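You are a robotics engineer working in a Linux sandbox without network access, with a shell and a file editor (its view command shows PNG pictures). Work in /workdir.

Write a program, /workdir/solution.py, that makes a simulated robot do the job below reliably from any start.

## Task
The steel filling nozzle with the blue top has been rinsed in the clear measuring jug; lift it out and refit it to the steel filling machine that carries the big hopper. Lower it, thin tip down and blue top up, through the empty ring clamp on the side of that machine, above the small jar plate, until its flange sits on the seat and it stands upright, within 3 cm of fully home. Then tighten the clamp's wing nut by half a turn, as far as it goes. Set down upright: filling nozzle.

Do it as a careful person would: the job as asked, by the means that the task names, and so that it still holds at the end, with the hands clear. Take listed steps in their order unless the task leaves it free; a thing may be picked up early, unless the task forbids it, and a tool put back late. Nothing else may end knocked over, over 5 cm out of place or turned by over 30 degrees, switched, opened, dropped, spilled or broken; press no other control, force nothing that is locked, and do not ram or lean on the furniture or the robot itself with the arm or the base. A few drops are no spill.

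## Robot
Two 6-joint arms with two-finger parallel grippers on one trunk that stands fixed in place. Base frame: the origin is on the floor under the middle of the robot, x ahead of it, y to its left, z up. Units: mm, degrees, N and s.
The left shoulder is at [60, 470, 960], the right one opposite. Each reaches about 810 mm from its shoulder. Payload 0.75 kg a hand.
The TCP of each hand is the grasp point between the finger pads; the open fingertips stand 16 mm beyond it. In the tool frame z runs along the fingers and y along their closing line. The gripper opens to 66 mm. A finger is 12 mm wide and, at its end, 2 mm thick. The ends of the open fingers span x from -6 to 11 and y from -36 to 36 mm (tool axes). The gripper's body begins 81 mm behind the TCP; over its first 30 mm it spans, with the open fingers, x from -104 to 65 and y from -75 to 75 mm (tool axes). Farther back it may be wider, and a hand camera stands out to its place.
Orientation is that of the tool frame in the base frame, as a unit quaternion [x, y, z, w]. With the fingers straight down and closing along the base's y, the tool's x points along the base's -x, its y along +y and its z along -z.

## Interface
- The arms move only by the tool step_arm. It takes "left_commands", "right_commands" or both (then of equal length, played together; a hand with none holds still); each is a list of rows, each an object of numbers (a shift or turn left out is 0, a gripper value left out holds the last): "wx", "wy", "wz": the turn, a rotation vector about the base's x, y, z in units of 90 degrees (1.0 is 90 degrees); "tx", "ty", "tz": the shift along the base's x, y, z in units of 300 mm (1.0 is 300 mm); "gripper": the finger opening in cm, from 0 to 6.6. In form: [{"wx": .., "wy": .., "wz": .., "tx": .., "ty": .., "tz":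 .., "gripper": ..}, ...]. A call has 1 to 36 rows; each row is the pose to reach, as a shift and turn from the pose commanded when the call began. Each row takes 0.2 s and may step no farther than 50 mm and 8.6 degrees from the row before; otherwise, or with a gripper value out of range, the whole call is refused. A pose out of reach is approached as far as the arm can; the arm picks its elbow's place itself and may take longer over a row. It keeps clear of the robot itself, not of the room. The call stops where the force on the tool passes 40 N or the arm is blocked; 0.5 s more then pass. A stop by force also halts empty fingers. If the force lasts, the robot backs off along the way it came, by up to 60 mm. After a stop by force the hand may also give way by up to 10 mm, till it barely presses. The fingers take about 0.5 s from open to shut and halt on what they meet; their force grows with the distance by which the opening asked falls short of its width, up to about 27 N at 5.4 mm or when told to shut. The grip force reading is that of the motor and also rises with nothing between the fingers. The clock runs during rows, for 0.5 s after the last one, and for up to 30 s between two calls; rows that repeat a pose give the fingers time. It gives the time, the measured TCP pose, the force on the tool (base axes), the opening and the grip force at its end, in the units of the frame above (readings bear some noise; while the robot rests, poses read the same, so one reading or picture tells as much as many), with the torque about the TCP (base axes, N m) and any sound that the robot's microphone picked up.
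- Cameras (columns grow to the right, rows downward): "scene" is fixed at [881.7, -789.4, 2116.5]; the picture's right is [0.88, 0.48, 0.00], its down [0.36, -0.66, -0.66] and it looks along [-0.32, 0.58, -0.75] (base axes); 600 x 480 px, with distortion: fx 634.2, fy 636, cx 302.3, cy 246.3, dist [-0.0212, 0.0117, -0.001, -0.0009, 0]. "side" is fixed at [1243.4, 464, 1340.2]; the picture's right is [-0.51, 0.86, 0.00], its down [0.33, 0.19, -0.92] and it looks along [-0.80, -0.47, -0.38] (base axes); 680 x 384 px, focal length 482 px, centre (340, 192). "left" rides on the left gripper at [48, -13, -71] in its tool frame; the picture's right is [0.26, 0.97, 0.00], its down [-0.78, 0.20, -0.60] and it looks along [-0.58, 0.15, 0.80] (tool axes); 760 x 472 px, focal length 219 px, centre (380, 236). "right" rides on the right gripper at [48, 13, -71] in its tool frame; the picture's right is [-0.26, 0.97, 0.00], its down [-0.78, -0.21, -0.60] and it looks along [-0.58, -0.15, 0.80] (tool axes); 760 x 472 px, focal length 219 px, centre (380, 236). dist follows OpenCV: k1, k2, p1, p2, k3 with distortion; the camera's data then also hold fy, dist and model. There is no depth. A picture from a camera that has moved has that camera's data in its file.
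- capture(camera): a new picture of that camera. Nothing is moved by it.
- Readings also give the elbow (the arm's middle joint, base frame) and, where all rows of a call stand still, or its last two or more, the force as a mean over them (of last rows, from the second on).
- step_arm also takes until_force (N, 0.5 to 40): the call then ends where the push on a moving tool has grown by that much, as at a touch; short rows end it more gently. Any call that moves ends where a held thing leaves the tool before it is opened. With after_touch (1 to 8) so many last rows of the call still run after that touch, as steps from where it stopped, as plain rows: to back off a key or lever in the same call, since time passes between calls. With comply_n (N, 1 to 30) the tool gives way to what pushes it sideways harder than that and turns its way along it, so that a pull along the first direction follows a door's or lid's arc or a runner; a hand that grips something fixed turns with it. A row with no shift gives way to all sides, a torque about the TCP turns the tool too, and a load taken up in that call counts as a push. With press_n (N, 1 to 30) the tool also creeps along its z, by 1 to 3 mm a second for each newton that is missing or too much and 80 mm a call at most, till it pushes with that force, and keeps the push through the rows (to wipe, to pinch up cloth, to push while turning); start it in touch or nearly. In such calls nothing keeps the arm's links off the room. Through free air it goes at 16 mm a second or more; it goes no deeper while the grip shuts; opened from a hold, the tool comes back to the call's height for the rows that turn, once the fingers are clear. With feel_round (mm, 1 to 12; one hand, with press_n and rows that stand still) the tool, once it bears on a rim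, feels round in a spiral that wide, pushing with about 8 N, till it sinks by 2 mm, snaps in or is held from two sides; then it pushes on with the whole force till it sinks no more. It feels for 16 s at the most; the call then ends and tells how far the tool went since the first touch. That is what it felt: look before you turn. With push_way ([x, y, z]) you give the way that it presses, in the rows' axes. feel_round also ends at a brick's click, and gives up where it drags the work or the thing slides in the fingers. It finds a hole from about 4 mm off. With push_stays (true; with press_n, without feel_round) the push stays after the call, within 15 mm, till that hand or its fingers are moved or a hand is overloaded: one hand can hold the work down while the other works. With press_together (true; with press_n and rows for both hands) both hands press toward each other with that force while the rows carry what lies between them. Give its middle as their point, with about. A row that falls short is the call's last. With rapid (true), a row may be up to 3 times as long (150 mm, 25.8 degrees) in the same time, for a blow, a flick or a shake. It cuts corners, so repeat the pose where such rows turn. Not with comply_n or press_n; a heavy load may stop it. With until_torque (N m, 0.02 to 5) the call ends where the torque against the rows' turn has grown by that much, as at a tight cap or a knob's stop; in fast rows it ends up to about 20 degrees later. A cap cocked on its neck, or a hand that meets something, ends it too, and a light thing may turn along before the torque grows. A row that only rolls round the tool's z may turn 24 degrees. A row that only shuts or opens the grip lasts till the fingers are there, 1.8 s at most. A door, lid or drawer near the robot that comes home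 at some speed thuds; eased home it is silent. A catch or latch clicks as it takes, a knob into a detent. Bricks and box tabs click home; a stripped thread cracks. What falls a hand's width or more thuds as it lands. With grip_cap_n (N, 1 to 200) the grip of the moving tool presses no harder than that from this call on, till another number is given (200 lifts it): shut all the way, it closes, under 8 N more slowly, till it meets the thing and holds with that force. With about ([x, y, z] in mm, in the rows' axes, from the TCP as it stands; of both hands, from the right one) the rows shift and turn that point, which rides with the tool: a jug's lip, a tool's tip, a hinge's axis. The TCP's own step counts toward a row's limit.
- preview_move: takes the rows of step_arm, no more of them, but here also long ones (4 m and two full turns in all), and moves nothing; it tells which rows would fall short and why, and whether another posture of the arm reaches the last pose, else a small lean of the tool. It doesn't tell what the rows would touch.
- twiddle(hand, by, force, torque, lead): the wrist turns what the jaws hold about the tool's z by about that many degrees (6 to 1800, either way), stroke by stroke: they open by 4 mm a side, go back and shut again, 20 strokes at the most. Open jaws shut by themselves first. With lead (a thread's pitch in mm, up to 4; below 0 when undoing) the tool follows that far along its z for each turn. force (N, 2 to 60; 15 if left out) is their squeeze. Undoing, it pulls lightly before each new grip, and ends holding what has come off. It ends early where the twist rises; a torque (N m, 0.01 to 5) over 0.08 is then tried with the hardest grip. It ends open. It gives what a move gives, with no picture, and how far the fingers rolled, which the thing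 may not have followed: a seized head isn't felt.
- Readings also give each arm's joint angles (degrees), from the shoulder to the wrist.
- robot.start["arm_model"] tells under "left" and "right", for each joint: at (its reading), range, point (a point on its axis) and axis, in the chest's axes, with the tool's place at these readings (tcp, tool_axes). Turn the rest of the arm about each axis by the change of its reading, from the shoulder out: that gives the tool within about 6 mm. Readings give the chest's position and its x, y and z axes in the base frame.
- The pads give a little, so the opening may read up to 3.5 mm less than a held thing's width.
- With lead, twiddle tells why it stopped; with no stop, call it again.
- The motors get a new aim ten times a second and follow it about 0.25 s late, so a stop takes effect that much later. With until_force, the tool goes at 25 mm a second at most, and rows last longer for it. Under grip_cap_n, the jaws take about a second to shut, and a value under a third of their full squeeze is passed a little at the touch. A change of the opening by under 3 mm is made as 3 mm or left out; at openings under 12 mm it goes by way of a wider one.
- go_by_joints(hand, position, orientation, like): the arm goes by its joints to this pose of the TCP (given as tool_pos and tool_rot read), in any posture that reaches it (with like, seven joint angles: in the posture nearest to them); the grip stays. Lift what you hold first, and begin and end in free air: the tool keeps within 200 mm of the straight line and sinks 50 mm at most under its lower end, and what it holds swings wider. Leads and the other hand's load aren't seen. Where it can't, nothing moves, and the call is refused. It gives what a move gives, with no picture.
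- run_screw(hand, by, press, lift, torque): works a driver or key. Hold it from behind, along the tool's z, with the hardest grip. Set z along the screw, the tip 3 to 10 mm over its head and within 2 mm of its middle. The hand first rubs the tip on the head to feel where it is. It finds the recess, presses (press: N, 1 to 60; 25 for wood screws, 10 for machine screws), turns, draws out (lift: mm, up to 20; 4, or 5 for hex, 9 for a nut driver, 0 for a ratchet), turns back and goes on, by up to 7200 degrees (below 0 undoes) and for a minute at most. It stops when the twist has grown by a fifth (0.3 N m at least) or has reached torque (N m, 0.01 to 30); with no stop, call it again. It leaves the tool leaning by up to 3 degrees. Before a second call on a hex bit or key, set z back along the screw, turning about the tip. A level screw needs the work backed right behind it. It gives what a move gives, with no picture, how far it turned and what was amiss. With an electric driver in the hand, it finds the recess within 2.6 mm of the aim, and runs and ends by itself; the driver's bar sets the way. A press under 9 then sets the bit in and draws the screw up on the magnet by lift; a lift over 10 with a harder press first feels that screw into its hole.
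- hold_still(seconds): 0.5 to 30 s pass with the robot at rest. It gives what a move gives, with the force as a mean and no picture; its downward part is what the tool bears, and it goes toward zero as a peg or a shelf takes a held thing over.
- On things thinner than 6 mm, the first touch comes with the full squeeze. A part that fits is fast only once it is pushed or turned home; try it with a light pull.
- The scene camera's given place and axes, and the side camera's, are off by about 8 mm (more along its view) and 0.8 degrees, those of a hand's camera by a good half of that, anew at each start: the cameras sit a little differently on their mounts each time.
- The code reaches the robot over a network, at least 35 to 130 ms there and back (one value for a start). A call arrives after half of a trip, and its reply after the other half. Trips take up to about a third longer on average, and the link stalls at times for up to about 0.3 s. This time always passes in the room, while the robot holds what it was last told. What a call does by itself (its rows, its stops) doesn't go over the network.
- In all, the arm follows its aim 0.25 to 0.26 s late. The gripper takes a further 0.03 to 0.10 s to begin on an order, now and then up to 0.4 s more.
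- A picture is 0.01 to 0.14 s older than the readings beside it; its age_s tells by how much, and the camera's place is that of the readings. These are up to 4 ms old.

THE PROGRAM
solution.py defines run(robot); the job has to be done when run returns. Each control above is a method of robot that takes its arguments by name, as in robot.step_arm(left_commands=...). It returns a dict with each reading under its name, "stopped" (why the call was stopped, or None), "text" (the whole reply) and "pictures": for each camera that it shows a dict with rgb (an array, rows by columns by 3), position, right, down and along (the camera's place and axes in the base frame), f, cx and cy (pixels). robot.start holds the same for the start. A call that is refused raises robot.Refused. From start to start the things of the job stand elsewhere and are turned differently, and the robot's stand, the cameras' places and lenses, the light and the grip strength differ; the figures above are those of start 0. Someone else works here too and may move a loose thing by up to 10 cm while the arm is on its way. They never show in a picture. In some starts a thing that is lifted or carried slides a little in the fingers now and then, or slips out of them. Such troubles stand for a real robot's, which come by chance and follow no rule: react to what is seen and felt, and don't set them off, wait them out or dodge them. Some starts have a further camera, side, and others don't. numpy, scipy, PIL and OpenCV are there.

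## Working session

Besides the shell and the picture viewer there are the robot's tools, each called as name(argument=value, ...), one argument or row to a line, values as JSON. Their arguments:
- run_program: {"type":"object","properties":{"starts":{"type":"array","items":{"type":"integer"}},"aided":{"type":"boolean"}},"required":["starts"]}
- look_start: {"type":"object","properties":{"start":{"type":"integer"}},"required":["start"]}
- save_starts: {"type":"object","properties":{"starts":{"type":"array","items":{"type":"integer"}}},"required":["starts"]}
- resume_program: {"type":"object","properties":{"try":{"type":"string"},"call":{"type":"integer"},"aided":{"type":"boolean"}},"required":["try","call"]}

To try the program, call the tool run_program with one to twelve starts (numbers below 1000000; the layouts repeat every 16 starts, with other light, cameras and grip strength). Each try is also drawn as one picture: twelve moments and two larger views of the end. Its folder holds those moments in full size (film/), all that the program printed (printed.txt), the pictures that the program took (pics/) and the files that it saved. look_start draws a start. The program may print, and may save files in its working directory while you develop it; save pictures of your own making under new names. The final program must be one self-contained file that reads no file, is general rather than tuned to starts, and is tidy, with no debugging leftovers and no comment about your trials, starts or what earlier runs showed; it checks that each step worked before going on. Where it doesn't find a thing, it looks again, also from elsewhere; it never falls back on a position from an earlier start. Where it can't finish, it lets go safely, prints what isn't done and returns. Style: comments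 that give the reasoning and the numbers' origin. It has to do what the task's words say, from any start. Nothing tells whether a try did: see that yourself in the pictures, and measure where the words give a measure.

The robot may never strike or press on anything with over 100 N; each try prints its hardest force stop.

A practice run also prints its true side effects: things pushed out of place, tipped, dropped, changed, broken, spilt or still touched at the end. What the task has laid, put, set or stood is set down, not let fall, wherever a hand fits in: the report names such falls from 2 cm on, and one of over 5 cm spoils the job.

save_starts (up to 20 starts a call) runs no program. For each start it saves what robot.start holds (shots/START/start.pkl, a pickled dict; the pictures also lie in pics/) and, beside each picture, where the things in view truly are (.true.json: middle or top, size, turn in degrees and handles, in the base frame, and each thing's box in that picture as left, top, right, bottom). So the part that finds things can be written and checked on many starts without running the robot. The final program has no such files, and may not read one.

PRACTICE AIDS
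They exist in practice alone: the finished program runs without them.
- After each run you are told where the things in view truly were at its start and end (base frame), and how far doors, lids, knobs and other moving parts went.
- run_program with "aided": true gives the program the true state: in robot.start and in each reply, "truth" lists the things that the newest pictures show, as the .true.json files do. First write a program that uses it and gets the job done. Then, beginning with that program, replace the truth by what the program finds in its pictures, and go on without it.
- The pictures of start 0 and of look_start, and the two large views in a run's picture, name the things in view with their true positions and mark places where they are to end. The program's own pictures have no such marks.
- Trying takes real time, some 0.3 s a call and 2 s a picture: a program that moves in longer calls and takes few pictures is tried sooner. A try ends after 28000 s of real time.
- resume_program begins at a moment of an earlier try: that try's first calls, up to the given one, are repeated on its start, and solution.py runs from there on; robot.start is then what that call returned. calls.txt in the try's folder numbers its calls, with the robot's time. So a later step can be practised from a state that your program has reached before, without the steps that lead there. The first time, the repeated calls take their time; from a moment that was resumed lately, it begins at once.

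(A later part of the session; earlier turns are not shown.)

View /workdir/v/a.png

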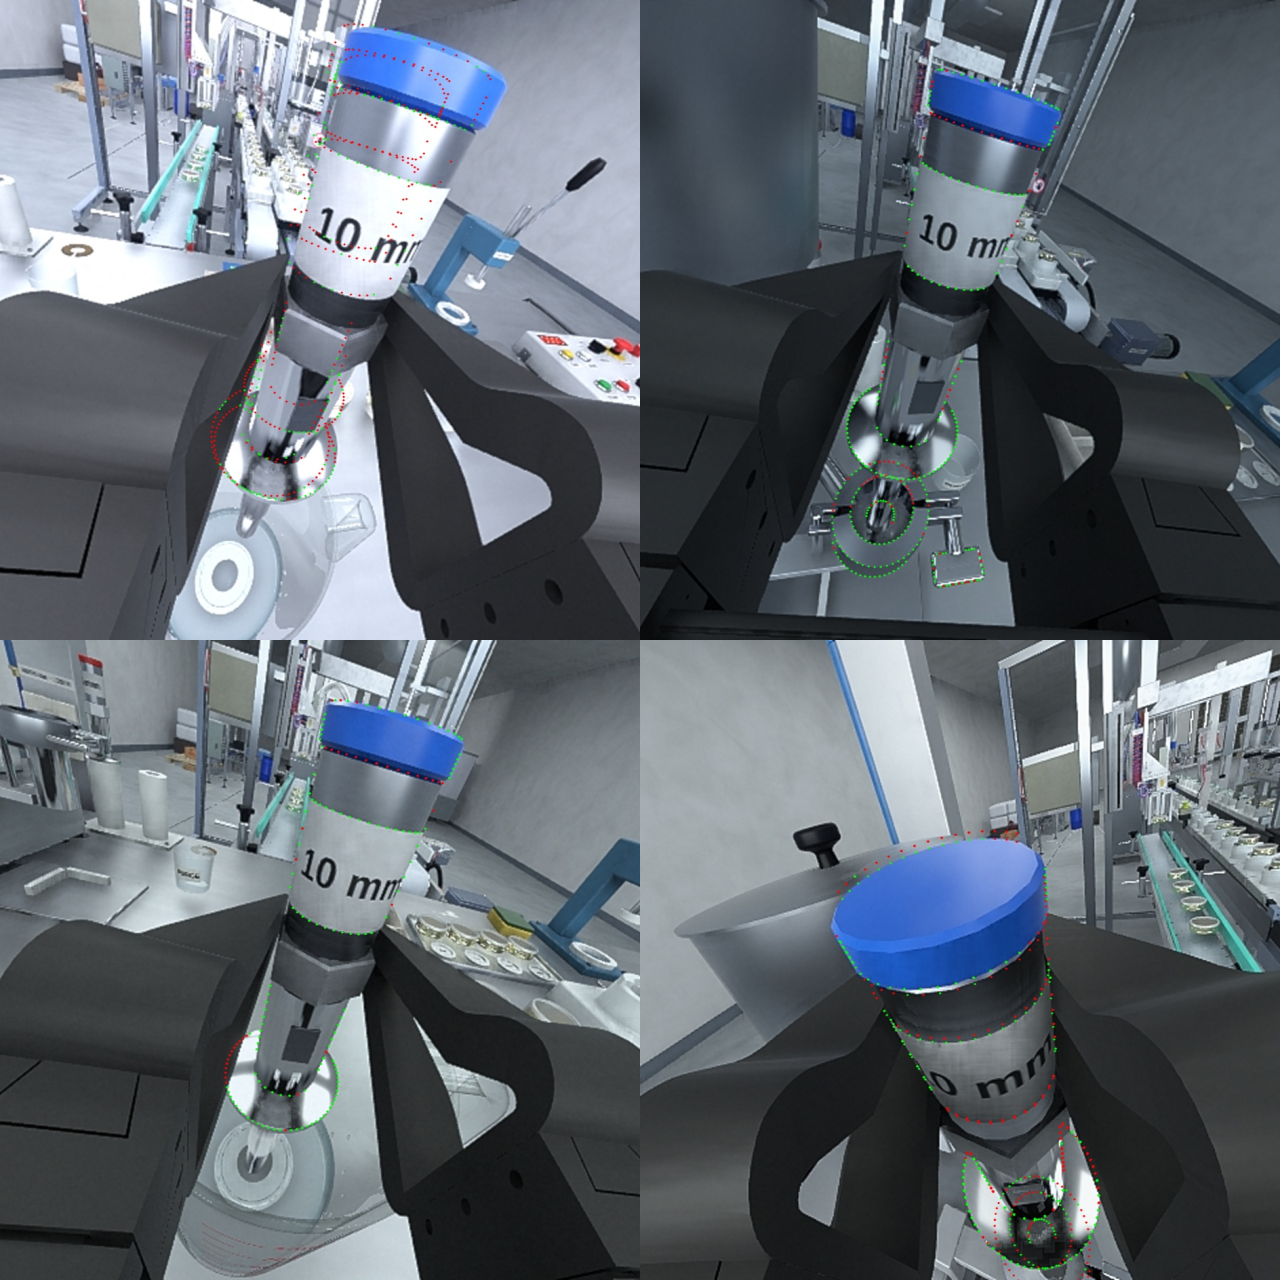

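```bash
cd /workdir && wc -l src/*.py && cat build.sh && cat src/p3_job.py
```

```text
   99 src/dev.py
  461 src/p1_vision.py
  272 src/p2_arm.py
  496 src/p3_job.py
   51 src/x1.py
   64 src/x2.py
   25 src/x3.py
 1468 total
#!/bin/sh
cd /workdir; cat src/p1_vision.py src/p2_arm.py src/${1:-p3_job}.py src/dev.py > solution.py; python3 -c "import solution"


# ---------------------------------------------------------------- the job

# Places for the fingers, below the cap's top. The hexagon is as near to the nozzle's weight as the jug's rim lets
# them come. The label, just above it, serves where the nozzle leans on that rim, and for a grip that has to slide.
HEXAGON, LABEL = 56.0, 42.0
SEEN = 0.45             # of an outline; the right thing shows 0.55 to 0.85 of it, and look-alikes up to 0.35
OVERHEAD = 190.0        # a level hand this far over the ring clears the standing nozzle with all its parts
# The places that the TCP passes, as (back along the fingers, up), from the cap's top and from the ring.
WAY_AT_JUG = [(80, 130), (60, -HEXAGON), (0, -HEXAGON), (0, 40), (30, 120)]
WAY_AT_RING = [(90, OVERHEAD), (0, 210), (0, 90), (90, 90)]
# Points on the hand's underside and flanks, in the tool frame: fingers, body, housing and wrist.
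HAND = np.array([[x, side * y, z] for side in (-1, 0, 1) for x, y, z in (
    (-6, 30, 16), (-21, 36, -40), (-30, 45, -70), (-35, 75, -81), (-35, 75, -111), (35, 75, -81), (65, 30, -81),
    (-70, 35, -81), (-104, 35, -81), (-104, 35, -125), (-35, 35, -200))])


class Lost(Unfinished):
    """The nozzle has left the fingers."""


class Job:
    def __init__(self, robot):
        self.robot = robot
        self.room = find_room(View(robot.start['pictures']['scene']))
        self.arms = [Arm(robot, side, self.room) for side in ('left', 'right')]
        self.arm, self.bend = None, 1       # the arm that works, and the way its wrist is bent
        self.ring = self.ring_pin = None
        self.nozzle = None                  # as last seen
        self.held = None                    # the nozzle in the tool frame, while it is in the fingers
        self.jug = None                     # the middle of the jug's floor

    # ---- looking round

    def fixed_view(self, camera):
        view = View(self.robot.capture(camera=camera)['pictures'][camera])
        view.axes = turn(view_error(view, self.room, 2)[0]) @ view.axes
        return view

    def wide_views(self):
        """Views of the bench, as many as are asked for: the fixed cameras', then the hands' from high up."""
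        cameras = [name for name in ('scene', 'side') if name in self.robot.start['pictures']]
        for camera in cameras:
            yield self.fixed_view(camera)
        for arm in self.arms:
            self.stand_aside(arm)
        for camera in cameras:
            yield self.fixed_view(camera)
        for arm in self.arms:
            inward = -np.sign(arm.shoulder[1])
            for heading in (45, 10, -30):
                place = arm.shoulder + turn(UP * inward * (heading + 10)) @ [420, 0, 330]
                arm.travel(place, hand_pose(inward * (heading - 10), 10))
                yield arm.look()
            self.stand_aside(arm)

    def stand_aside(self, arm):
        """Takes a hand up and in front of its own shoulder, away from the work."""
        place, down = arm.shoulder + [240, 0, 200], hand_pose(0, 90, 180)
        if np.linalg.norm(arm.pos - place) > 30:
            arm.swing_to(arm.postures(place, down)[-1])

    def nozzle_in(self, view):
        """The nozzle standing on the bench within the arms' reach, from a wide view."""
        height = self.ring[2] + CAP_IN_JUG

        def likely(tops):
            return (np.abs(tops[..., 2] - height) < 80) & (tops[..., 0] > 100) & (tops[..., 0] < self.ring[0] + 150)

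        nozzle = find_nozzle(view, likely, UP, 4)
        if nozzle.seen > SEEN:      # from afar its height tells the distance better than its size does
            ray = nozzle.top - view.pos
            return Nozzle(view.pos + ray * (height - view.pos[2]) / ray[2], UP, nozzle.seen)

    def survey(self):
        """Finds the machine and the nozzle, chooses the arm, and makes sure of the ring from close by."""
        views = []
        for view in self.wide_views():
            views.append(view)
            self.ring, sure = find_machine(view, self.room)
            if sure < SEEN:
                continue
            self.nozzle = next(filter(None, map(self.nozzle_in, views)), None)
            if self.nozzle and self.choose_arm() and self.inspect_ring():
                self.jug = self.nozzle.tip
                return
        raise Unfinished('the ring clamp and the nozzle were not both found within one arm\'s reach')

    def heading_for(self, arm, bend, point, way):
        """How good the best heading of the level hand is for a way, and that heading.

        The hand comes as squarely from the front as the arm's comfort allows: the hopper is beside the ring.
        """
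        def merit(heading):
            axes = hand_pose(heading)
            ease = min(arm.ease(point - back * axes[:, 2] + up * UP, axes, bend) for back, up in way)
            return ease - abs(heading - bearing(self.room[:, 0])) / 200

        return max((merit(heading), heading) for heading in span(90, 2.0))

    def level_axes(self, point, way):
        return hand_pose(self.heading_for(self.arm, self.bend, point, way)[1])

    def choose_arm(self):
        def merit(choice):
            return min(self.heading_for(*choice, self.nozzle.top, WAY_AT_JUG)[0],
                       self.heading_for(*choice, self.ring, WAY_AT_RING)[0])

        self.arm, self.bend = max(((arm, bend) for arm in self.arms for bend in (1, -1)), key=merit)
        if merit((self.arm, self.bend)) < -0.5:
            return False
        idle = self.arms[self.arm is self.arms[0]]
        if min(np.linalg.norm((idle.pos - place)[:2]) for place in (self.nozzle.top, self.ring)) < 350:
            self.stand_aside(idle)
        return True

    def inspect_ring(self):
        arm, axes = self.arm, self.level_axes(self.ring, WAY_AT_RING)
        for back, aside in ((90, 0), (130, -30), (60, 20)):
            arm.travel(self.ring + OVERHEAD * UP - back * axes[:, 2] - aside * axes[:, 1], axes)
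            ring, seen = find_ring(arm.look(), self.room, self.ring, 45, 30)
            if seen > 0.55:
                self.ring, self.ring_pin = ring, arm.pin(ring)
                return True
        return False

    def see_nozzle(self, reach, lean, view=None):
        """Looks for the nozzle near where it was, with the hand's camera. True if it is there."""
        view, last = view or self.arm.look(), self.nozzle
        nozzle = find_nozzle(view, near(last.top, min(reach, 60)), last.axis, 5, last.top)
        if nozzle.seen < SEEN + 0.2:
            other = find_nozzle(view, near(last.top, reach), last.axis, lean)
            if other.seen > max(nozzle.seen, SEEN) + 0.05:      # a wider search meets more look-alikes
                nozzle = other
        if nozzle.seen > SEEN:
            self.nozzle = nozzle
        return nozzle.seen > SEEN

    def rise(self):
        """Takes the hand straight up, over all that stands on the bench."""
        arm = self.arm
        arm.go(arm.pos + max(0, self.ring[2] + OVERHEAD - arm.pos[2]) * UP)

    def look_down_at_nozzle(self):
        """Finds the nozzle from above: first over where it was, then round about."""
        arm = self.arm
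        for shift in ((0, 0), (-70, 0), (0, 150), (0, -150), (-120, 250), (-120, -250)):
            place = np.r_[self.nozzle.below_top(LABEL)[:2] + shift, self.ring[2] + CAP_IN_JUG]
            merit, heading = self.heading_for(arm, self.bend, place, WAY_AT_JUG[:1])
            if merit > -0.3:
                axes = hand_pose(heading)
                arm.travel(place + WAY_AT_JUG[0][1] * UP - WAY_AT_JUG[0][0] * axes[:, 2], axes)
                if self.see_nozzle(450, 110):
                    return
        raise Unfinished('the nozzle is not to be seen')

    # ---- taking the nozzle

    def clearance(self, pos, axes):
        """How far the hand keeps from the jug, the bench and the machine's side."""
        points = pos + HAND @ axes.T
        from_jug, from_ring = points - self.jug, (points - self.ring) @ self.room
        return np.min([np.maximum(np.linalg.norm(from_jug[:, :2], axis=1) - JUG_RADIUS, from_jug[:, 2] - JUG_DEPTH),
                       from_ring[:, 2] - BENCH + 20 * (HAND[:, 2] > 0), np.maximum(-from_ring[:, 0] - 50, -from_ring[:, 1] - 70)])

    def way_for(self, first, poses):
        """How comfortably straight moves lead through these poses from the first angles: below 0 they don't."""
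        arm, path = self.arm, [first]
        for pose in poses:
            part = arm.line_to(path[-1], *pose, line(0, 1, 8))
            if part is None:
                return -1
            path += part
        path = np.array(path)
        to_limits = np.minimum(path - arm.limits[:, 0], arm.limits[:, 1] - path)[:, 3:].min()
        return min(1, to_limits / 15, (np.abs(path[:, 4]).min() - 8) / 15)      # a straight wrist loses its way

    def grip_for_fallen(self):
        """The hand's axes for a nozzle that leans or lies, and the arm's angles above it.

        The fingers close square to it. In the jug they may slant along it, which keeps the housing off the rim,
        but the cap then hides more from the camera. The wrist keeps its posture, so that it can go on from there.
        """
        arm, nozzle = self.arm, self.nozzle
        grip, lying = nozzle.below_top(LABEL), nozzle.lean > 50
        standing = self.jug + (NOZZLE_LENGTH - LABEL) * UP
        level = self.level_axes(standing + LABEL * UP, WAY_AT_JUG)
        choices = []
        for aside, slant in grid(span(180 if lying else 90, 7.5), [0] if lying else [0, 8, 16, 24]):
            upright = hand_pose(bearing(level[:, 2]) + aside, slant)
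            axes = swing(UP, nozzle.axis) @ upright
            room = min(self.clearance(grip - back * axes[:, 2], axes) for back in (0, 30, 60))
            if room > 0 and (axes[2, 2] < -0.8 if lying else axes[2, 2] < 0.1):
                merit = 1 + min(room, 12) / 12 - (slant / 22) ** 2 - (axes[2, 2] if lying else abs(aside) / 200)
                choices.append((merit, aside, slant, axes, upright))
        best = (0, None, None)
        for merit, *_, axes, upright in sorted(choices, reverse=True):
            if merit + 1 < best[0]:
                break
            way = [(grip - 60 * axes[:, 2], axes), (grip, axes)]
            way += [(grip + 200 * UP, axes)] if lying else [(standing, upright), (standing, level)]
            above = np.r_[way[0][0][:2], self.ring[2] + OVERHEAD - 30]
            for first in arm.postures(above, axes):
                comfort = self.way_for(first, way)
                if comfort > 0 and (lying or first[4] < 0) and merit + comfort > best[0]:
                    best = (merit + comfort, axes, first)
        if not best[0]:
            raise Unfinished('the fallen nozzle can\'t be reached')
        return best[1:]

    def approach(self):
        """Brings the open fingers round the nozzle. It is seen anew at each step, as the jug may be moved."""
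        arm = self.arm
        for _ in range(5):
            self.look_down_at_nozzle()
            if self.nozzle.lean < 5:
                self.jug, axes, depth = self.nozzle.tip, self.level_axes(self.nozzle.top, WAY_AT_JUG), HEXAGON
                arm.travel(self.nozzle.top + WAY_AT_JUG[0][1] * UP - WAY_AT_JUG[0][0] * axes[:, 2], axes)
            else:
                if 12 < self.nozzle.lean < 50:      # it rests on the jug's rim, which tells where the jug is now
                    on_rim = self.nozzle.tip + self.nozzle.axis * JUG_DEPTH / self.nozzle.axis[2]
                    self.jug[:2] = on_rim[:2] - (JUG_RADIUS - 16) * unit(self.nozzle.axis[:2])
                (axes, angles), depth = self.grip_for_fallen(), LABEL
                arm.swing_to(angles)
            planned = self.nozzle.axis
            for back, within in ((60, 3), (25, 3), (0, [1.5, 1.5, 2])):
                before = self.nozzle
                if depth == LABEL:
                    axes, planned = swing(planned, before.axis) @ axes, before.axis
                arm.settle(before.below_top(depth) - back * axes[:, 2], axes, within)
                if not self.see_nozzle(160, 35) or np.linalg.norm(self.nozzle.top - before.top) > 6 + back / 4:
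                    break
            else:
                return
            arm.go(arm.pos - (60 - back) * axes[:, 2])
            self.rise()
        raise Unfinished('the fingers could not be brought round the nozzle')

    def holding(self):
        return 18 < self.arm.opening < 36 and self.arm.grip_force > 5       # its body is 28 mm thick

    def grip(self):
        arm = self.arm
        arm.fingers(0)
        self.held = self.nozzle.moved(-arm.axes.T @ arm.pos, arm.axes.T)
        arm.bear(True)
        self.see_held()

    def release(self):
        self.arm.fingers(44)
        self.arm.bear(False)
        self.held = None

    def back_off(self):
        arm = self.arm
        arm.fingers(66)
        arm.go(arm.pos - 80 * arm.axes[:, 2])

    def see_held(self):
        """Measures how the nozzle lies in the fingers, and gives the view."""
        arm = self.arm
        if not self.holding():      # the fingers may yet catch a nozzle that slides
            arm.fingers(0)
        self.nozzle = self.held.moved(arm.pos, arm.axes)
        if not self.holding():
            raise Lost('the nozzle slipped out of the fingers')
        view = arm.look()
        if self.see_nozzle(120, 35, view):
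            self.held = self.nozzle.moved(-arm.axes.T @ arm.pos, arm.axes.T)
        return view

    def tip_at(self, place, axes, lean=10.0):
        """The hand's pose that has the held nozzle's tip at a place.

        The nozzle is upright, unless that stretches the arm, which then moves badly: each degree that it leans
        toward the hand, up to lean, brings the wrist 4.7 mm nearer.
        """
        axes = swing(axes @ self.held.axis, UP) @ axes
        short = 45 - self.arm.slack(place - axes @ self.held.tip, axes)
        axes = turn(np.clip(short / 4.7, 0, lean) * unit(np.cross(axes[:, 2], UP))) @ axes
        return place - axes @ self.held.tip, axes

    def well_held(self):
        return self.held.top[0] > LABEL - 12 and angle_between(self.held.axis, [1, 0, 0]) < 7

    def stand_up(self):
        """Stands the held nozzle on the jug's floor. It turns about its tip, so the gasket there is not dragged."""
        arm, axes = self.arm, self.arm.axes
        foot = np.r_[self.nozzle.tip[:2], self.jug[2] - 2]
        # By the jug's wall it leans some degrees inward, which keeps its flange off that wall.
        spin = turn_between(np.eye(3), swing(self.nozzle.axis, self.jug + 450 * UP - foot))
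        for share in line(0, 1, int(np.linalg.norm(spin) / 10) + 1)[1:]:
            turned = turn(share * spin) @ axes
            arm.go(foot - turned @ self.held.tip, turned, 30, False)
        self.see_held()

    def slide_grip(self):
        """Slides the fingers down the standing nozzle under a light squeeze; let go, it would topple."""
        arm, held = self.arm, self.held
        axes = swing(arm.axes[:, 0], self.nozzle.axis) @ arm.axes
        pads = held.below_top(held.top[0] / held.axis[0])
        arm.fingers(0, 4)
        # The soft arm stops some 8 mm short against the pads' friction.
        arm.go(self.nozzle.below_top(LABEL + 8) - axes @ pads, axes, 20, False)
        self.grip()

    def lift_from_bench(self):
        """Lifts a lying nozzle, and turns it upright near the shoulder, where its tip swings clear of all."""
        arm = self.arm
        for height in (20, 60, 120):
            arm.go(arm.pos + height * UP, None, 50)
            self.see_held()
        heading = bearing(self.ring - arm.shoulder)
        place = arm.shoulder + turn(UP * heading) @ [400, 0, 300]
        arm.swing_to(arm.postures(place, hand_pose(heading + 15 * self.bend))[0])

    def pick(self):
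        """Lifts the nozzle clear of the jug by stages, and looks after each whether the wet steel has slid."""
        arm = self.arm
        self.approach()
        self.grip()
        if self.nozzle.lean > 50:
            return self.lift_from_bench()
        for _ in range(8):
            if self.nozzle.lean > 8 or not self.well_held():
                self.stand_up()
            if not self.well_held():
                self.slide_grip()
            axes = self.level_axes(self.jug + NOZZLE_LENGTH * UP, WAY_AT_JUG)
            for height in (15, 35, 60, 95, 135, 175):
                if not self.well_held():
                    break
                if height < 20:     # straight up out of the gasket, then over the jug's middle
                    arm.go(arm.pos + height * UP, None, 25)
                else:
                    arm.go(*self.tip_at(self.jug + height * UP, axes, height / 18), 25 if height < 80 else 50)
                self.see_held()
            else:
                return
        raise Unfinished('the nozzle keeps slipping')

    # ---- seating it

    def lower_to(self, place, axes, speed):
        """Lowers the tip to a place, and gives by how much it was held up."""
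        self.arm.go(*self.tip_at(place, axes), speed, False)
        self.see_held()
        return self.nozzle.tip[2] - place[2]

    def insert(self):
        """Threads the tip through the seat's hole, which leaves it some 3 mm, and lowers the flange onto the clamp."""
        arm = self.arm
        self.ring = arm.unpin(self.ring_pin)
        axes, aim = self.level_axes(self.ring, WAY_AT_RING), np.zeros(3)
        arm.go(*self.tip_at(self.ring + 40 * UP - 70 * axes[:, 2], axes), 90)
        self.see_held()
        for _ in range(8):
            # Short steps in one direction: the joints' friction is then the same in the last, blind one.
            for height, within in ((36, 4), (19, 2.5), (5, 1.3)):
                arm.settle(*self.tip_at(self.ring + aim + height * UP, axes), [within, within, 7], self.held.tip, 30)
                ring, seen = find_ring(self.see_held(), self.room, self.ring, 12, 4)
                if seen > SEEN:
                    self.ring = ring
            if all(self.lower_to(self.ring + height * UP + aim * (height > -30), axes, 25) < 9
                   for height in (-21, -50, -80)):
                break
            aim -= 0.4 * (self.nozzle.tip - self.ring) * [1, 1, 0]      # it sits on the hole's rim
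        else:
            raise Unfinished('the tip does not enter the seat')
        for past in (4, 10, 16, 22):
            if self.lower_to(self.ring + (CAP_ON_RING - NOZZLE_LENGTH - past) * UP, axes, 15) > 4:
                break
        self.release()

    def at_ring(self):
        return np.linalg.norm((self.nozzle.tip - self.ring)[:2]) < 100

    def seated(self):
        """Whether the nozzle stands upright and home in the ring, as seen from here or else from above."""
        arm, axes = self.arm, self.level_axes(self.ring, WAY_AT_RING)
        for back in (None, 90, 140):
            if back:
                self.rise()
                arm.travel(self.ring + OVERHEAD * UP - back * axes[:, 2], axes)
            nozzle = find_nozzle(arm.look(), near(self.ring + CAP_AT_HOME * UP, 28), UP, 5, self.ring + CAP_ON_RING * UP)
            if nozzle.seen > SEEN and nozzle.lean < 5 and np.linalg.norm((nozzle.tip - self.ring)[:2]) < 15:
                return True
        return False

    def refit(self):
        for _ in range(5):
            try:
                self.pick()
                self.insert()
            except Lost as why:
                print(f'{why}; looking for it.'.capitalize())
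                self.release()
            self.back_off()
            if self.at_ring() and self.seated():
                return
            self.rise()
        raise Unfinished('the nozzle does not stand home in the ring')

    # ---- the wing nut

    def nut_pose(self, back, roll):
        """The fingers point along the nut's axis, but for a little pitch that lifts the wrist over the jug."""
        axes = self.room @ hand_pose(0, 8, roll)
        return self.ring + self.room @ WING - back * axes[:, 2], axes

    def stroke(self, turned):
        """Takes the wing by its faces and turns it clockwise, as far as the wrist goes or till the nut's stop.

        Gives how far the nut has been turned then, and whether the stop was felt.
        """
        arm = self.arm
        # Two rolls suit the wing: the one that leaves the wrist more room is taken.
        choices = [(arm.roll_room(angles), roll, angles) for roll in (-90, 90)
                   for angles in arm.postures(*self.nut_pose(11, roll + turned))[:1]]
        choices = [choice for choice in choices if choice[0] < np.ptp(arm.limits[5]) - 12]
        if not choices:
            raise Unfinished('the wing nut is out of reach')
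        room, roll, angles = max(choices)
        pos, axes = self.nut_pose(45 if turned else 90, roll + turned)
        arm.swing_to(arm.inverse(pos + (0 if turned else 70) * UP, axes, angles)[0])
        arm.fingers(40)
        for back, within in ((50, 6), (32, 3), (11, 2)):
            arm.settle(*self.nut_pose(back, roll + turned), within)
        arm.fingers(0)
        tight = False
        for goal in [goal for goal in (60, 120, 170, 188, 196, 204, 212) if turned < goal < turned + room - 6]:
            if not 3 < arm.opening < 14:        # the wing is 6 mm thick, and lies a little askew in the fingers
                break
            pos, axes = self.nut_pose(10.5, roll + goal)
            arm.go(pos, axes, 150, False)
            # Free, the wrist trails by under half a degree; the stop holds it back by 2 or 3.
            turned, tight = goal, goal > 170 and turn_between(arm.axes, axes) @ axes[:, 2] > 1.5
            if tight:
                break
        arm.fingers(44)
        arm.go(*self.nut_pose(45, roll + turned - 15))
        return min(turned, 180), tight

    def tighten(self):
        turned = 0
        for _ in range(4):
            turned, tight = self.stroke(turned)
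            if tight:
                break
        self.arm.go(self.arm.pos - 45 * self.room[:, 0] + 70 * UP)
        if not tight:
            raise Unfinished('the wing nut\'s stop was not felt')
        if not self.seated():
            raise Unfinished('the nozzle no longer stands home in the ring')

    # ---- giving up

    def put_back(self):
        """Leaves the held nozzle in the seat if its tip is in there, and else takes it back to the jug."""
        arm = self.arm
        self.see_held()
        if self.at_ring() and self.nozzle.tip[2] < self.ring[2] + SEAT - 10:
            self.lower_to(self.ring + (CAP_ON_RING - NOZZLE_LENGTH - 4) * UP, arm.axes, 15)
        elif np.linalg.norm((self.nozzle.tip - self.jug)[:2]) < JUG_RADIUS:
            self.stand_up()
        elif self.nozzle.lean > 50:
            arm.go(arm.pos + (self.jug[2] + 25 - self.nozzle.below_top(LABEL)[2]) * UP, None, 30, False)
        else:
            arm.go(arm.pos + max(0, self.ring[2] + 30 - self.nozzle.tip[2]) * UP, None, 30)
            arm.go(*self.tip_at(self.jug + 180 * UP, self.level_axes(self.jug + NOZZLE_LENGTH * UP, WAY_AT_JUG)), 60)
            self.lower_to(self.jug + 60 * UP, arm.axes, 50)
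            self.stand_up()

    def let_go(self):
        """Sets down what is held and takes the hand away; each step is tried, whatever came of the one before."""
        if self.arm:
            for step in [self.put_back] * bool(self.held) + [self.release, self.back_off, self.rise]:
                try:
                    step()
                except (Unfinished, self.robot.Refused) as why:
                    print(f'While letting go: {why}.')


def run(robot):
    job = Job(robot)
    to_do = 'the nozzle is not refitted and the wing nut is not tightened'
    try:
        job.survey()
        job.refit()
        to_do = 'the nozzle was seated, but the clamp is not known to be tight on it'
        job.tighten()
        print('Done: the nozzle stands in the ring clamp, and the wing nut is at its stop.')
    except (Unfinished, robot.Refused) as why:
        job.let_go()
        print(f'Not done: {to_do} ({why}).')
```

```bash
cd /workdir && cat src/p2_arm.py
```

```text
# ---------------------------------------------------------------- the arm

class Arm:
    """One arm, moved to true poses: it allows for its joints' zero errors and for their friction."""

    JOINTS = [0, 1, 3, 4, 5, 6]     # of the seven in the readings; the third is fixed
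    ROW_SHIFT, ROW_TURN, ROWS = 45.0, 8.0, 36       # within step_arm's limits

    def __init__(self, robot, side, room):
        self.robot, self.side, self.room = robot, side, room
        start, model = robot.start, robot.start['arm_model'][side]
        chest, origin = np.array(start['chest axes']).T, np.array(start['chest position'])
        self.model_angles = np.array(model['at'])[self.JOINTS]
        self.limits = np.array(model['range'])[self.JOINTS]
        self.pivots = np.array(model['point'])[self.JOINTS] @ chest.T + origin
        self.hinges = unit(np.array(model['axis'])[self.JOINTS] @ chest.T)
        self.model_pos = chest @ model['tcp'] + origin
        self.model_axes = Rotation.from_matrix(chest @ np.array(model['tool_axes']).T).as_matrix()
        self.shoulder = self.pivots[1]
        self.reach = np.linalg.norm(np.diff(self.pivots[[1, 2, 4]], axis=0), axis=1).sum()     # of the wrist
        self.hand_length = np.linalg.norm(self.model_pos - self.pivots[4])
        # Six zero errors, which together turn the hand by 2 to 6 degrees, and the camera's turn on its mount.
        self.errors = np.zeros(9)
        self.error_cov = np.diag([2.0] * 6 + [0.5] * 3) ** 2
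        self.note(start)
        self.aim = self.read_pos, self.read_axes    # the commanded pose, from which rows count
        self.way = np.ones(6, int)                  # 1 where a joint last turned forward, else 0
        self.bear(False)
        camera = View(start['pictures'][side])
        self.camera_given = (camera.pos - self.read_pos) @ self.read_axes
        self.camera_pos, self.camera_axes = self.camera_given, self.read_axes.T @ camera.axes
        self.camera_checked = 0.0
        self.start_view = self.place(start['pictures'][side])

    # ---- kinematics

    def forward(self, angles):
        """The tool's position and axes, and each joint's pivot and hinge, at these angles."""
        axes, shift, pivots, hinges = np.eye(3), np.zeros(3), [], []
        for pivot, hinge, spin in zip(self.pivots, self.hinges, turn(self.hinges * (angles - self.model_angles)[:, None])):
            pivots.append(axes @ pivot + shift)
            hinges.append(axes @ hinge)
            axes = axes @ spin
            shift = pivots[-1] - axes @ pivot
        return axes @ self.model_pos + shift, axes @ self.model_axes, np.array(pivots), np.array(hinges)

    def inverse(self, pos, axes, angles):
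        """The angles for a pose, sought from the given ones, and by how many mm they miss it."""
        lever = 200.0       # a turn counts as the shift that it makes a hand's length away
        for _ in range(50):
            at, at_axes, pivots, hinges = self.forward(angles)
            miss = np.r_[pos - at, lever * np.radians(turn_between(at_axes, axes))]
            if np.abs(miss).max() < 0.05:
                break
            slope = np.r_[np.cross(hinges, at - pivots).T, lever * hinges.T]
            step = np.degrees(slope.T @ np.linalg.solve(slope @ slope.T + 25 * np.eye(6), miss))
            angles = np.clip(angles + step * min(1, 25 / np.abs(step).max()), *self.limits.T)
        return angles, np.linalg.norm(miss)

    def postures(self, pos, axes):
        """The sets of angles that reach a pose with the elbow up, those with the wrist bent upward first."""
        waist = self.model_angles[0] + self.hinges[0, 2] * (bearing(pos - self.shoulder)
                                                             - bearing(self.pivots[4] - self.shoulder))
        found = []
        for wrist in grid([-135, -45, 45, 135], [-40, 40], [-100, 100]):
            angles, miss = self.inverse(pos, axes, np.r_[waist, 0, 90, wrist])
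            if miss < 1 and not any(np.abs(angles - other).max() < 5 for other in found):
                found.append(angles)
        return sorted(found, key=lambda angles: angles[4])

    def wrist_for(self, pos, axes):
        return pos - self.hand_length * axes[:, 2] - self.shoulder

    def slack(self, pos, axes):
        """How much farther the arm could stretch at a pose."""
        return self.reach - np.linalg.norm(self.wrist_for(pos, axes))

    def ease(self, pos, axes, bend):
        """How comfortably the arm holds its hand level at a pose: 1 is ample, and below 0 it can't.

        With the camera on top, the hand can't lie in the arm's own plane: its roll joint ends there. So the
        wrist stays bent to one side, to the left with bend 1 and to the right with -1.
        """
        wrist = self.wrist_for(pos, axes)
        bent = bend * ((bearing(axes[:, 2]) - bearing(wrist) + 180) % 360 - 180)
        return min(1, self.slack(pos, axes) / 40, (np.linalg.norm(wrist[:2]) - 130) / 130,
                   (bent - 6) / 14, (100 - bent) / 20)

    def roll_room(self, angles):
        """How far the last joint lets the hand roll clockwise from these angles."""
        forward = self.hinges[5] @ self.model_axes[:, 2] > 0
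        return abs(self.limits[5, int(forward)] - angles[5])

    def line_to(self, angles, pos, axes, shares):
        """The angles along the straight way from these angles to a pose, or None if it leaves the arm's reach."""
        first_pos, first_axes = self.forward(angles)[:2]
        spin, path = turn_between(first_axes, axes), []
        for share in shares:
            angles, miss = self.inverse(first_pos + share * (pos - first_pos), turn(share * spin) @ first_axes, angles)
            if miss > 2:
                return None
            path.append(angles)
        return path

    # ---- readings

    def note(self, reply):
        def reading(name):
            return np.array(reply[f'{self.side}_{name}'], float)

        self.read_pos, self.read_axes = reading('tool_pos'), Rotation.from_quat(reading('tool_rot')).as_matrix()
        # The pose is read more finely than the angles are.
        self.read_angles = self.inverse(self.read_pos, self.read_axes, reading('joint angles')[self.JOINTS])[0]
        self.opening, self.grip_force = float(reading('gripper_width')), float(reading('finger_force'))

    @property
    def angles(self):
        return self.read_angles + self.errors[:6]

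    @property
    def pos(self):
        return self.forward(self.angles)[0]

    @property
    def axes(self):
        return self.forward(self.angles)[1]

    def pin(self, point):
        """A place as the arm saw it; unpin gives it back with all that was learnt of the errors since."""
        return self.read_angles, (point - self.pos) @ self.axes

    def unpin(self, pin):
        pos, axes = self.forward(pin[0] + self.errors[:6])[:2]
        return pos + axes @ pin[1]

    # ---- the hand's camera

    def look(self):
        return self.place(self.robot.capture(camera=self.side)['pictures'][self.side])

    def place(self, picture):
        """The view from where the camera truly is. Its room edges refine the errors, by a Kalman step."""
        view = View(picture)
        # The arm creeps a little after a move; the picture's place is the later reading.
        self.read_pos = view.pos - self.read_axes @ self.camera_given
        self.read_angles = self.inverse(self.read_pos, self.read_axes, self.read_angles)[0]

        def mount():
            axes = turn(self.errors[6:]) @ self.camera_axes
            view.pos, view.axes = self.camera_pos, axes
            if self.camera_checked < 0.7 and self.opening > 60:
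                shift, seen = find_camera_shift(view, self.opening)
                if seen > max(0.4, self.camera_checked):
                    self.camera_pos, self.camera_checked = self.camera_pos + shift, seen
            view.pos, view.axes = self.pos + self.axes @ self.camera_pos, self.axes @ axes

        mount()
        self.error_cov += np.diag([0.05] * 6 + [0.0] * 3) ** 2      # the links' sag changes with the posture
        slope = np.c_[self.forward(self.angles)[3].T, self.axes]
        doubt = slope @ self.error_cov @ slope.T
        error, cov = view_error(view, self.room, np.clip(3 * np.sqrt(doubt.diagonal().max()), 2, 9))
        weight = np.linalg.inv(doubt + cov + np.eye(3) * 0.05 ** 2)
        if error @ weight @ error < 60:     # beyond that, other edges were taken for the room's
            gain = self.error_cov @ slope.T @ weight
            self.errors += gain @ error
            self.error_cov -= gain @ slope @ self.error_cov
        mount()
        return view

    # ---- moving

    def bear(self, loaded):
        """Takes note of a load that is taken up or put down; what was learnt of the friction no longer holds."""
        self.loaded, self.more_lead = loaded, np.zeros((2, 6))

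    def lead(self, angles, way):
        """How far the command must run ahead of each joint to turn it that way.

        Measured: friction and weight add up while the shoulder or the elbow rises, and all but cancel while it
        sinks. The shoulder's share grows with the wrist's reach. The nozzle's weight bends both a little more.
        """
        reach = np.linalg.norm((self.forward(angles)[2][4] - self.shoulder)[:2])
        usual = np.array([[-0.1, -0.0062 * reach, -0.8, -0.2, -0.2, -0.15], [0.1, -0.1, 0.05, 0.2, 0.2, 0.15]])
        return (usual + self.more_lead)[way, range(6)] + self.loaded * np.array([0, -0.6, -0.4, 0, 0, 0])

    def send(self, poses, opening=None, **options):
        """Commands these poses, as the motors read them, row by row. False if the arm was stopped."""
        for first in range(0, len(poses), self.ROWS):
            rows, part = [], poses[first:first + self.ROWS]
            for pos, axes in part:
                row = np.r_[(pos - self.aim[0]) / 300, turn_between(self.aim[1], axes) / 90]
                rows.append(dict(zip(('tx', 'ty', 'tz', 'wx', 'wy', 'wz'), row.tolist())))
                if opening is not None:
                    rows[-1]['gripper'] = opening / 10
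            reply = self.robot.step_arm(**{self.side + '_commands': rows}, **options)
            self.note(reply)
            self.aim = part[-1]
            if reply['stopped'] or 'out of reach' in reply['text']:
                # The robot has reset the commanded pose; a move by the joints to where it stands makes it known.
                self.swing_to(self.angles + self.lead(self.angles, self.way))
                return False
        return True

    def follow(self, path, learn=True):
        """Runs through these true angles, a row for each."""
        poses, before, moved = [self.aim], self.angles, np.zeros(6, bool)
        for i, angles in enumerate(path):
            # A joint changes its way only for a move that counts: 0.04 degrees is half a mm at arm's length.
            change = path[min(i + 2, len(path) - 1)] - before
            self.way = np.where(np.abs(change) > 0.04, change > 0, self.way)
            moved |= np.abs(change) > 0.04
            before = angles
            pos, axes = self.forward(angles - self.errors[:6] + self.lead(angles, self.way))[:2]
            shift, spin = pos - poses[-1][0], turn_between(poses[-1][1], axes)
            pieces = int(max(np.linalg.norm(shift) / self.ROW_SHIFT, np.linalg.norm(spin) / self.ROW_TURN)) + 1
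            poses += [(pos - k / pieces * shift, turn(-k / pieces * spin) @ axes) for k in range(pieces - 1, -1, -1)]
        arrived = self.send(poses[1:] + poses[-1:])
        if learn and arrived:
            # The wrist's joints end up some 0.3 degrees off at random, so they learn more slowly.
            more = moved * [0.5, 0.7, 0.7, 0.3, 0.4, 0.3] * np.clip(path[-1] - self.angles, -1, 1)
            self.more_lead[self.way, range(6)] = np.clip(self.more_lead[self.way, range(6)] + more, -1.5, 1.5)
        return arrived

    def go(self, pos, axes=None, speed=120.0, learn=True):
        """Moves straight to a pose, starting and ending gently; speed is the mean, in mm a second."""
        axes = self.axes if axes is None else axes
        for speed in (speed, speed / 2, speed / 3):     # in a stretched arm, mere friction can pass for a force
            way = max(np.linalg.norm(pos - self.pos), 4 * np.linalg.norm(turn_between(self.axes, axes)))
            time = np.linspace(0, 1, int(way / (0.2 * speed)) + 3)[1:]
            path = self.line_to(self.angles, pos, axes, time * time * (3 - 2 * time))
            if path is None:
                raise Unfinished('a pose is out of the arm\'s reach')
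            if self.follow(path, learn):
                return
        raise Unfinished('the arm is blocked')

    def settle(self, pos, axes, within, point=(0, 0, 0), speed=60.0):
        """Moves to a pose and corrects till a point of the tool frame is within so many mm along x, y and z."""
        for _ in range(5):
            self.go(pos, axes, speed)
            if np.linalg.norm((self.pos - pos + (self.axes - axes) @ point) / within) < 1:
                break

    def swing_to(self, angles):
        """Moves by the joints, as a change of the wrist's posture needs."""
        angles = angles - self.errors[:6]
        pos, axes = self.forward(angles)[:2]
        self.way = (angles > self.read_angles).astype(int)
        reply = self.robot.go_by_joints(hand=self.side, position=pos.tolist(), like=np.insert(angles, 2, 0).tolist(),
                                        orientation=Rotation.from_matrix(axes).as_quat().tolist())
        self.note(reply)
        self.aim = (self.read_pos, self.read_axes) if reply['stopped'] else (pos, axes)
        if reply['stopped']:
            raise Unfinished('the arm is blocked')

    def travel(self, pos, axes):
        """Takes the empty hand to a level pose high in free air; straight, if the wrist is in its posture."""
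        postures = self.postures(pos, axes)
        if not postures:
            raise Unfinished('a pose is out of the arm\'s reach')
        path = self.line_to(self.angles, pos, axes, line(0, 1, 20))
        if self.angles[4] < 0 and path and np.abs(path[-1] - postures[0]).max() < 5:
            self.go(pos, axes)
        else:
            self.swing_to(postures[0])

    def fingers(self, opening, squeeze=200):
        """Opens or shuts the fingers; the squeeze is in N, and 200 is all that they have."""
        if not any(self.send([self.aim] * 4, opening, grip_cap_n=squeeze) for _ in range(3)):   # a stop halts them
            raise Unfinished('the fingers are blocked')
```

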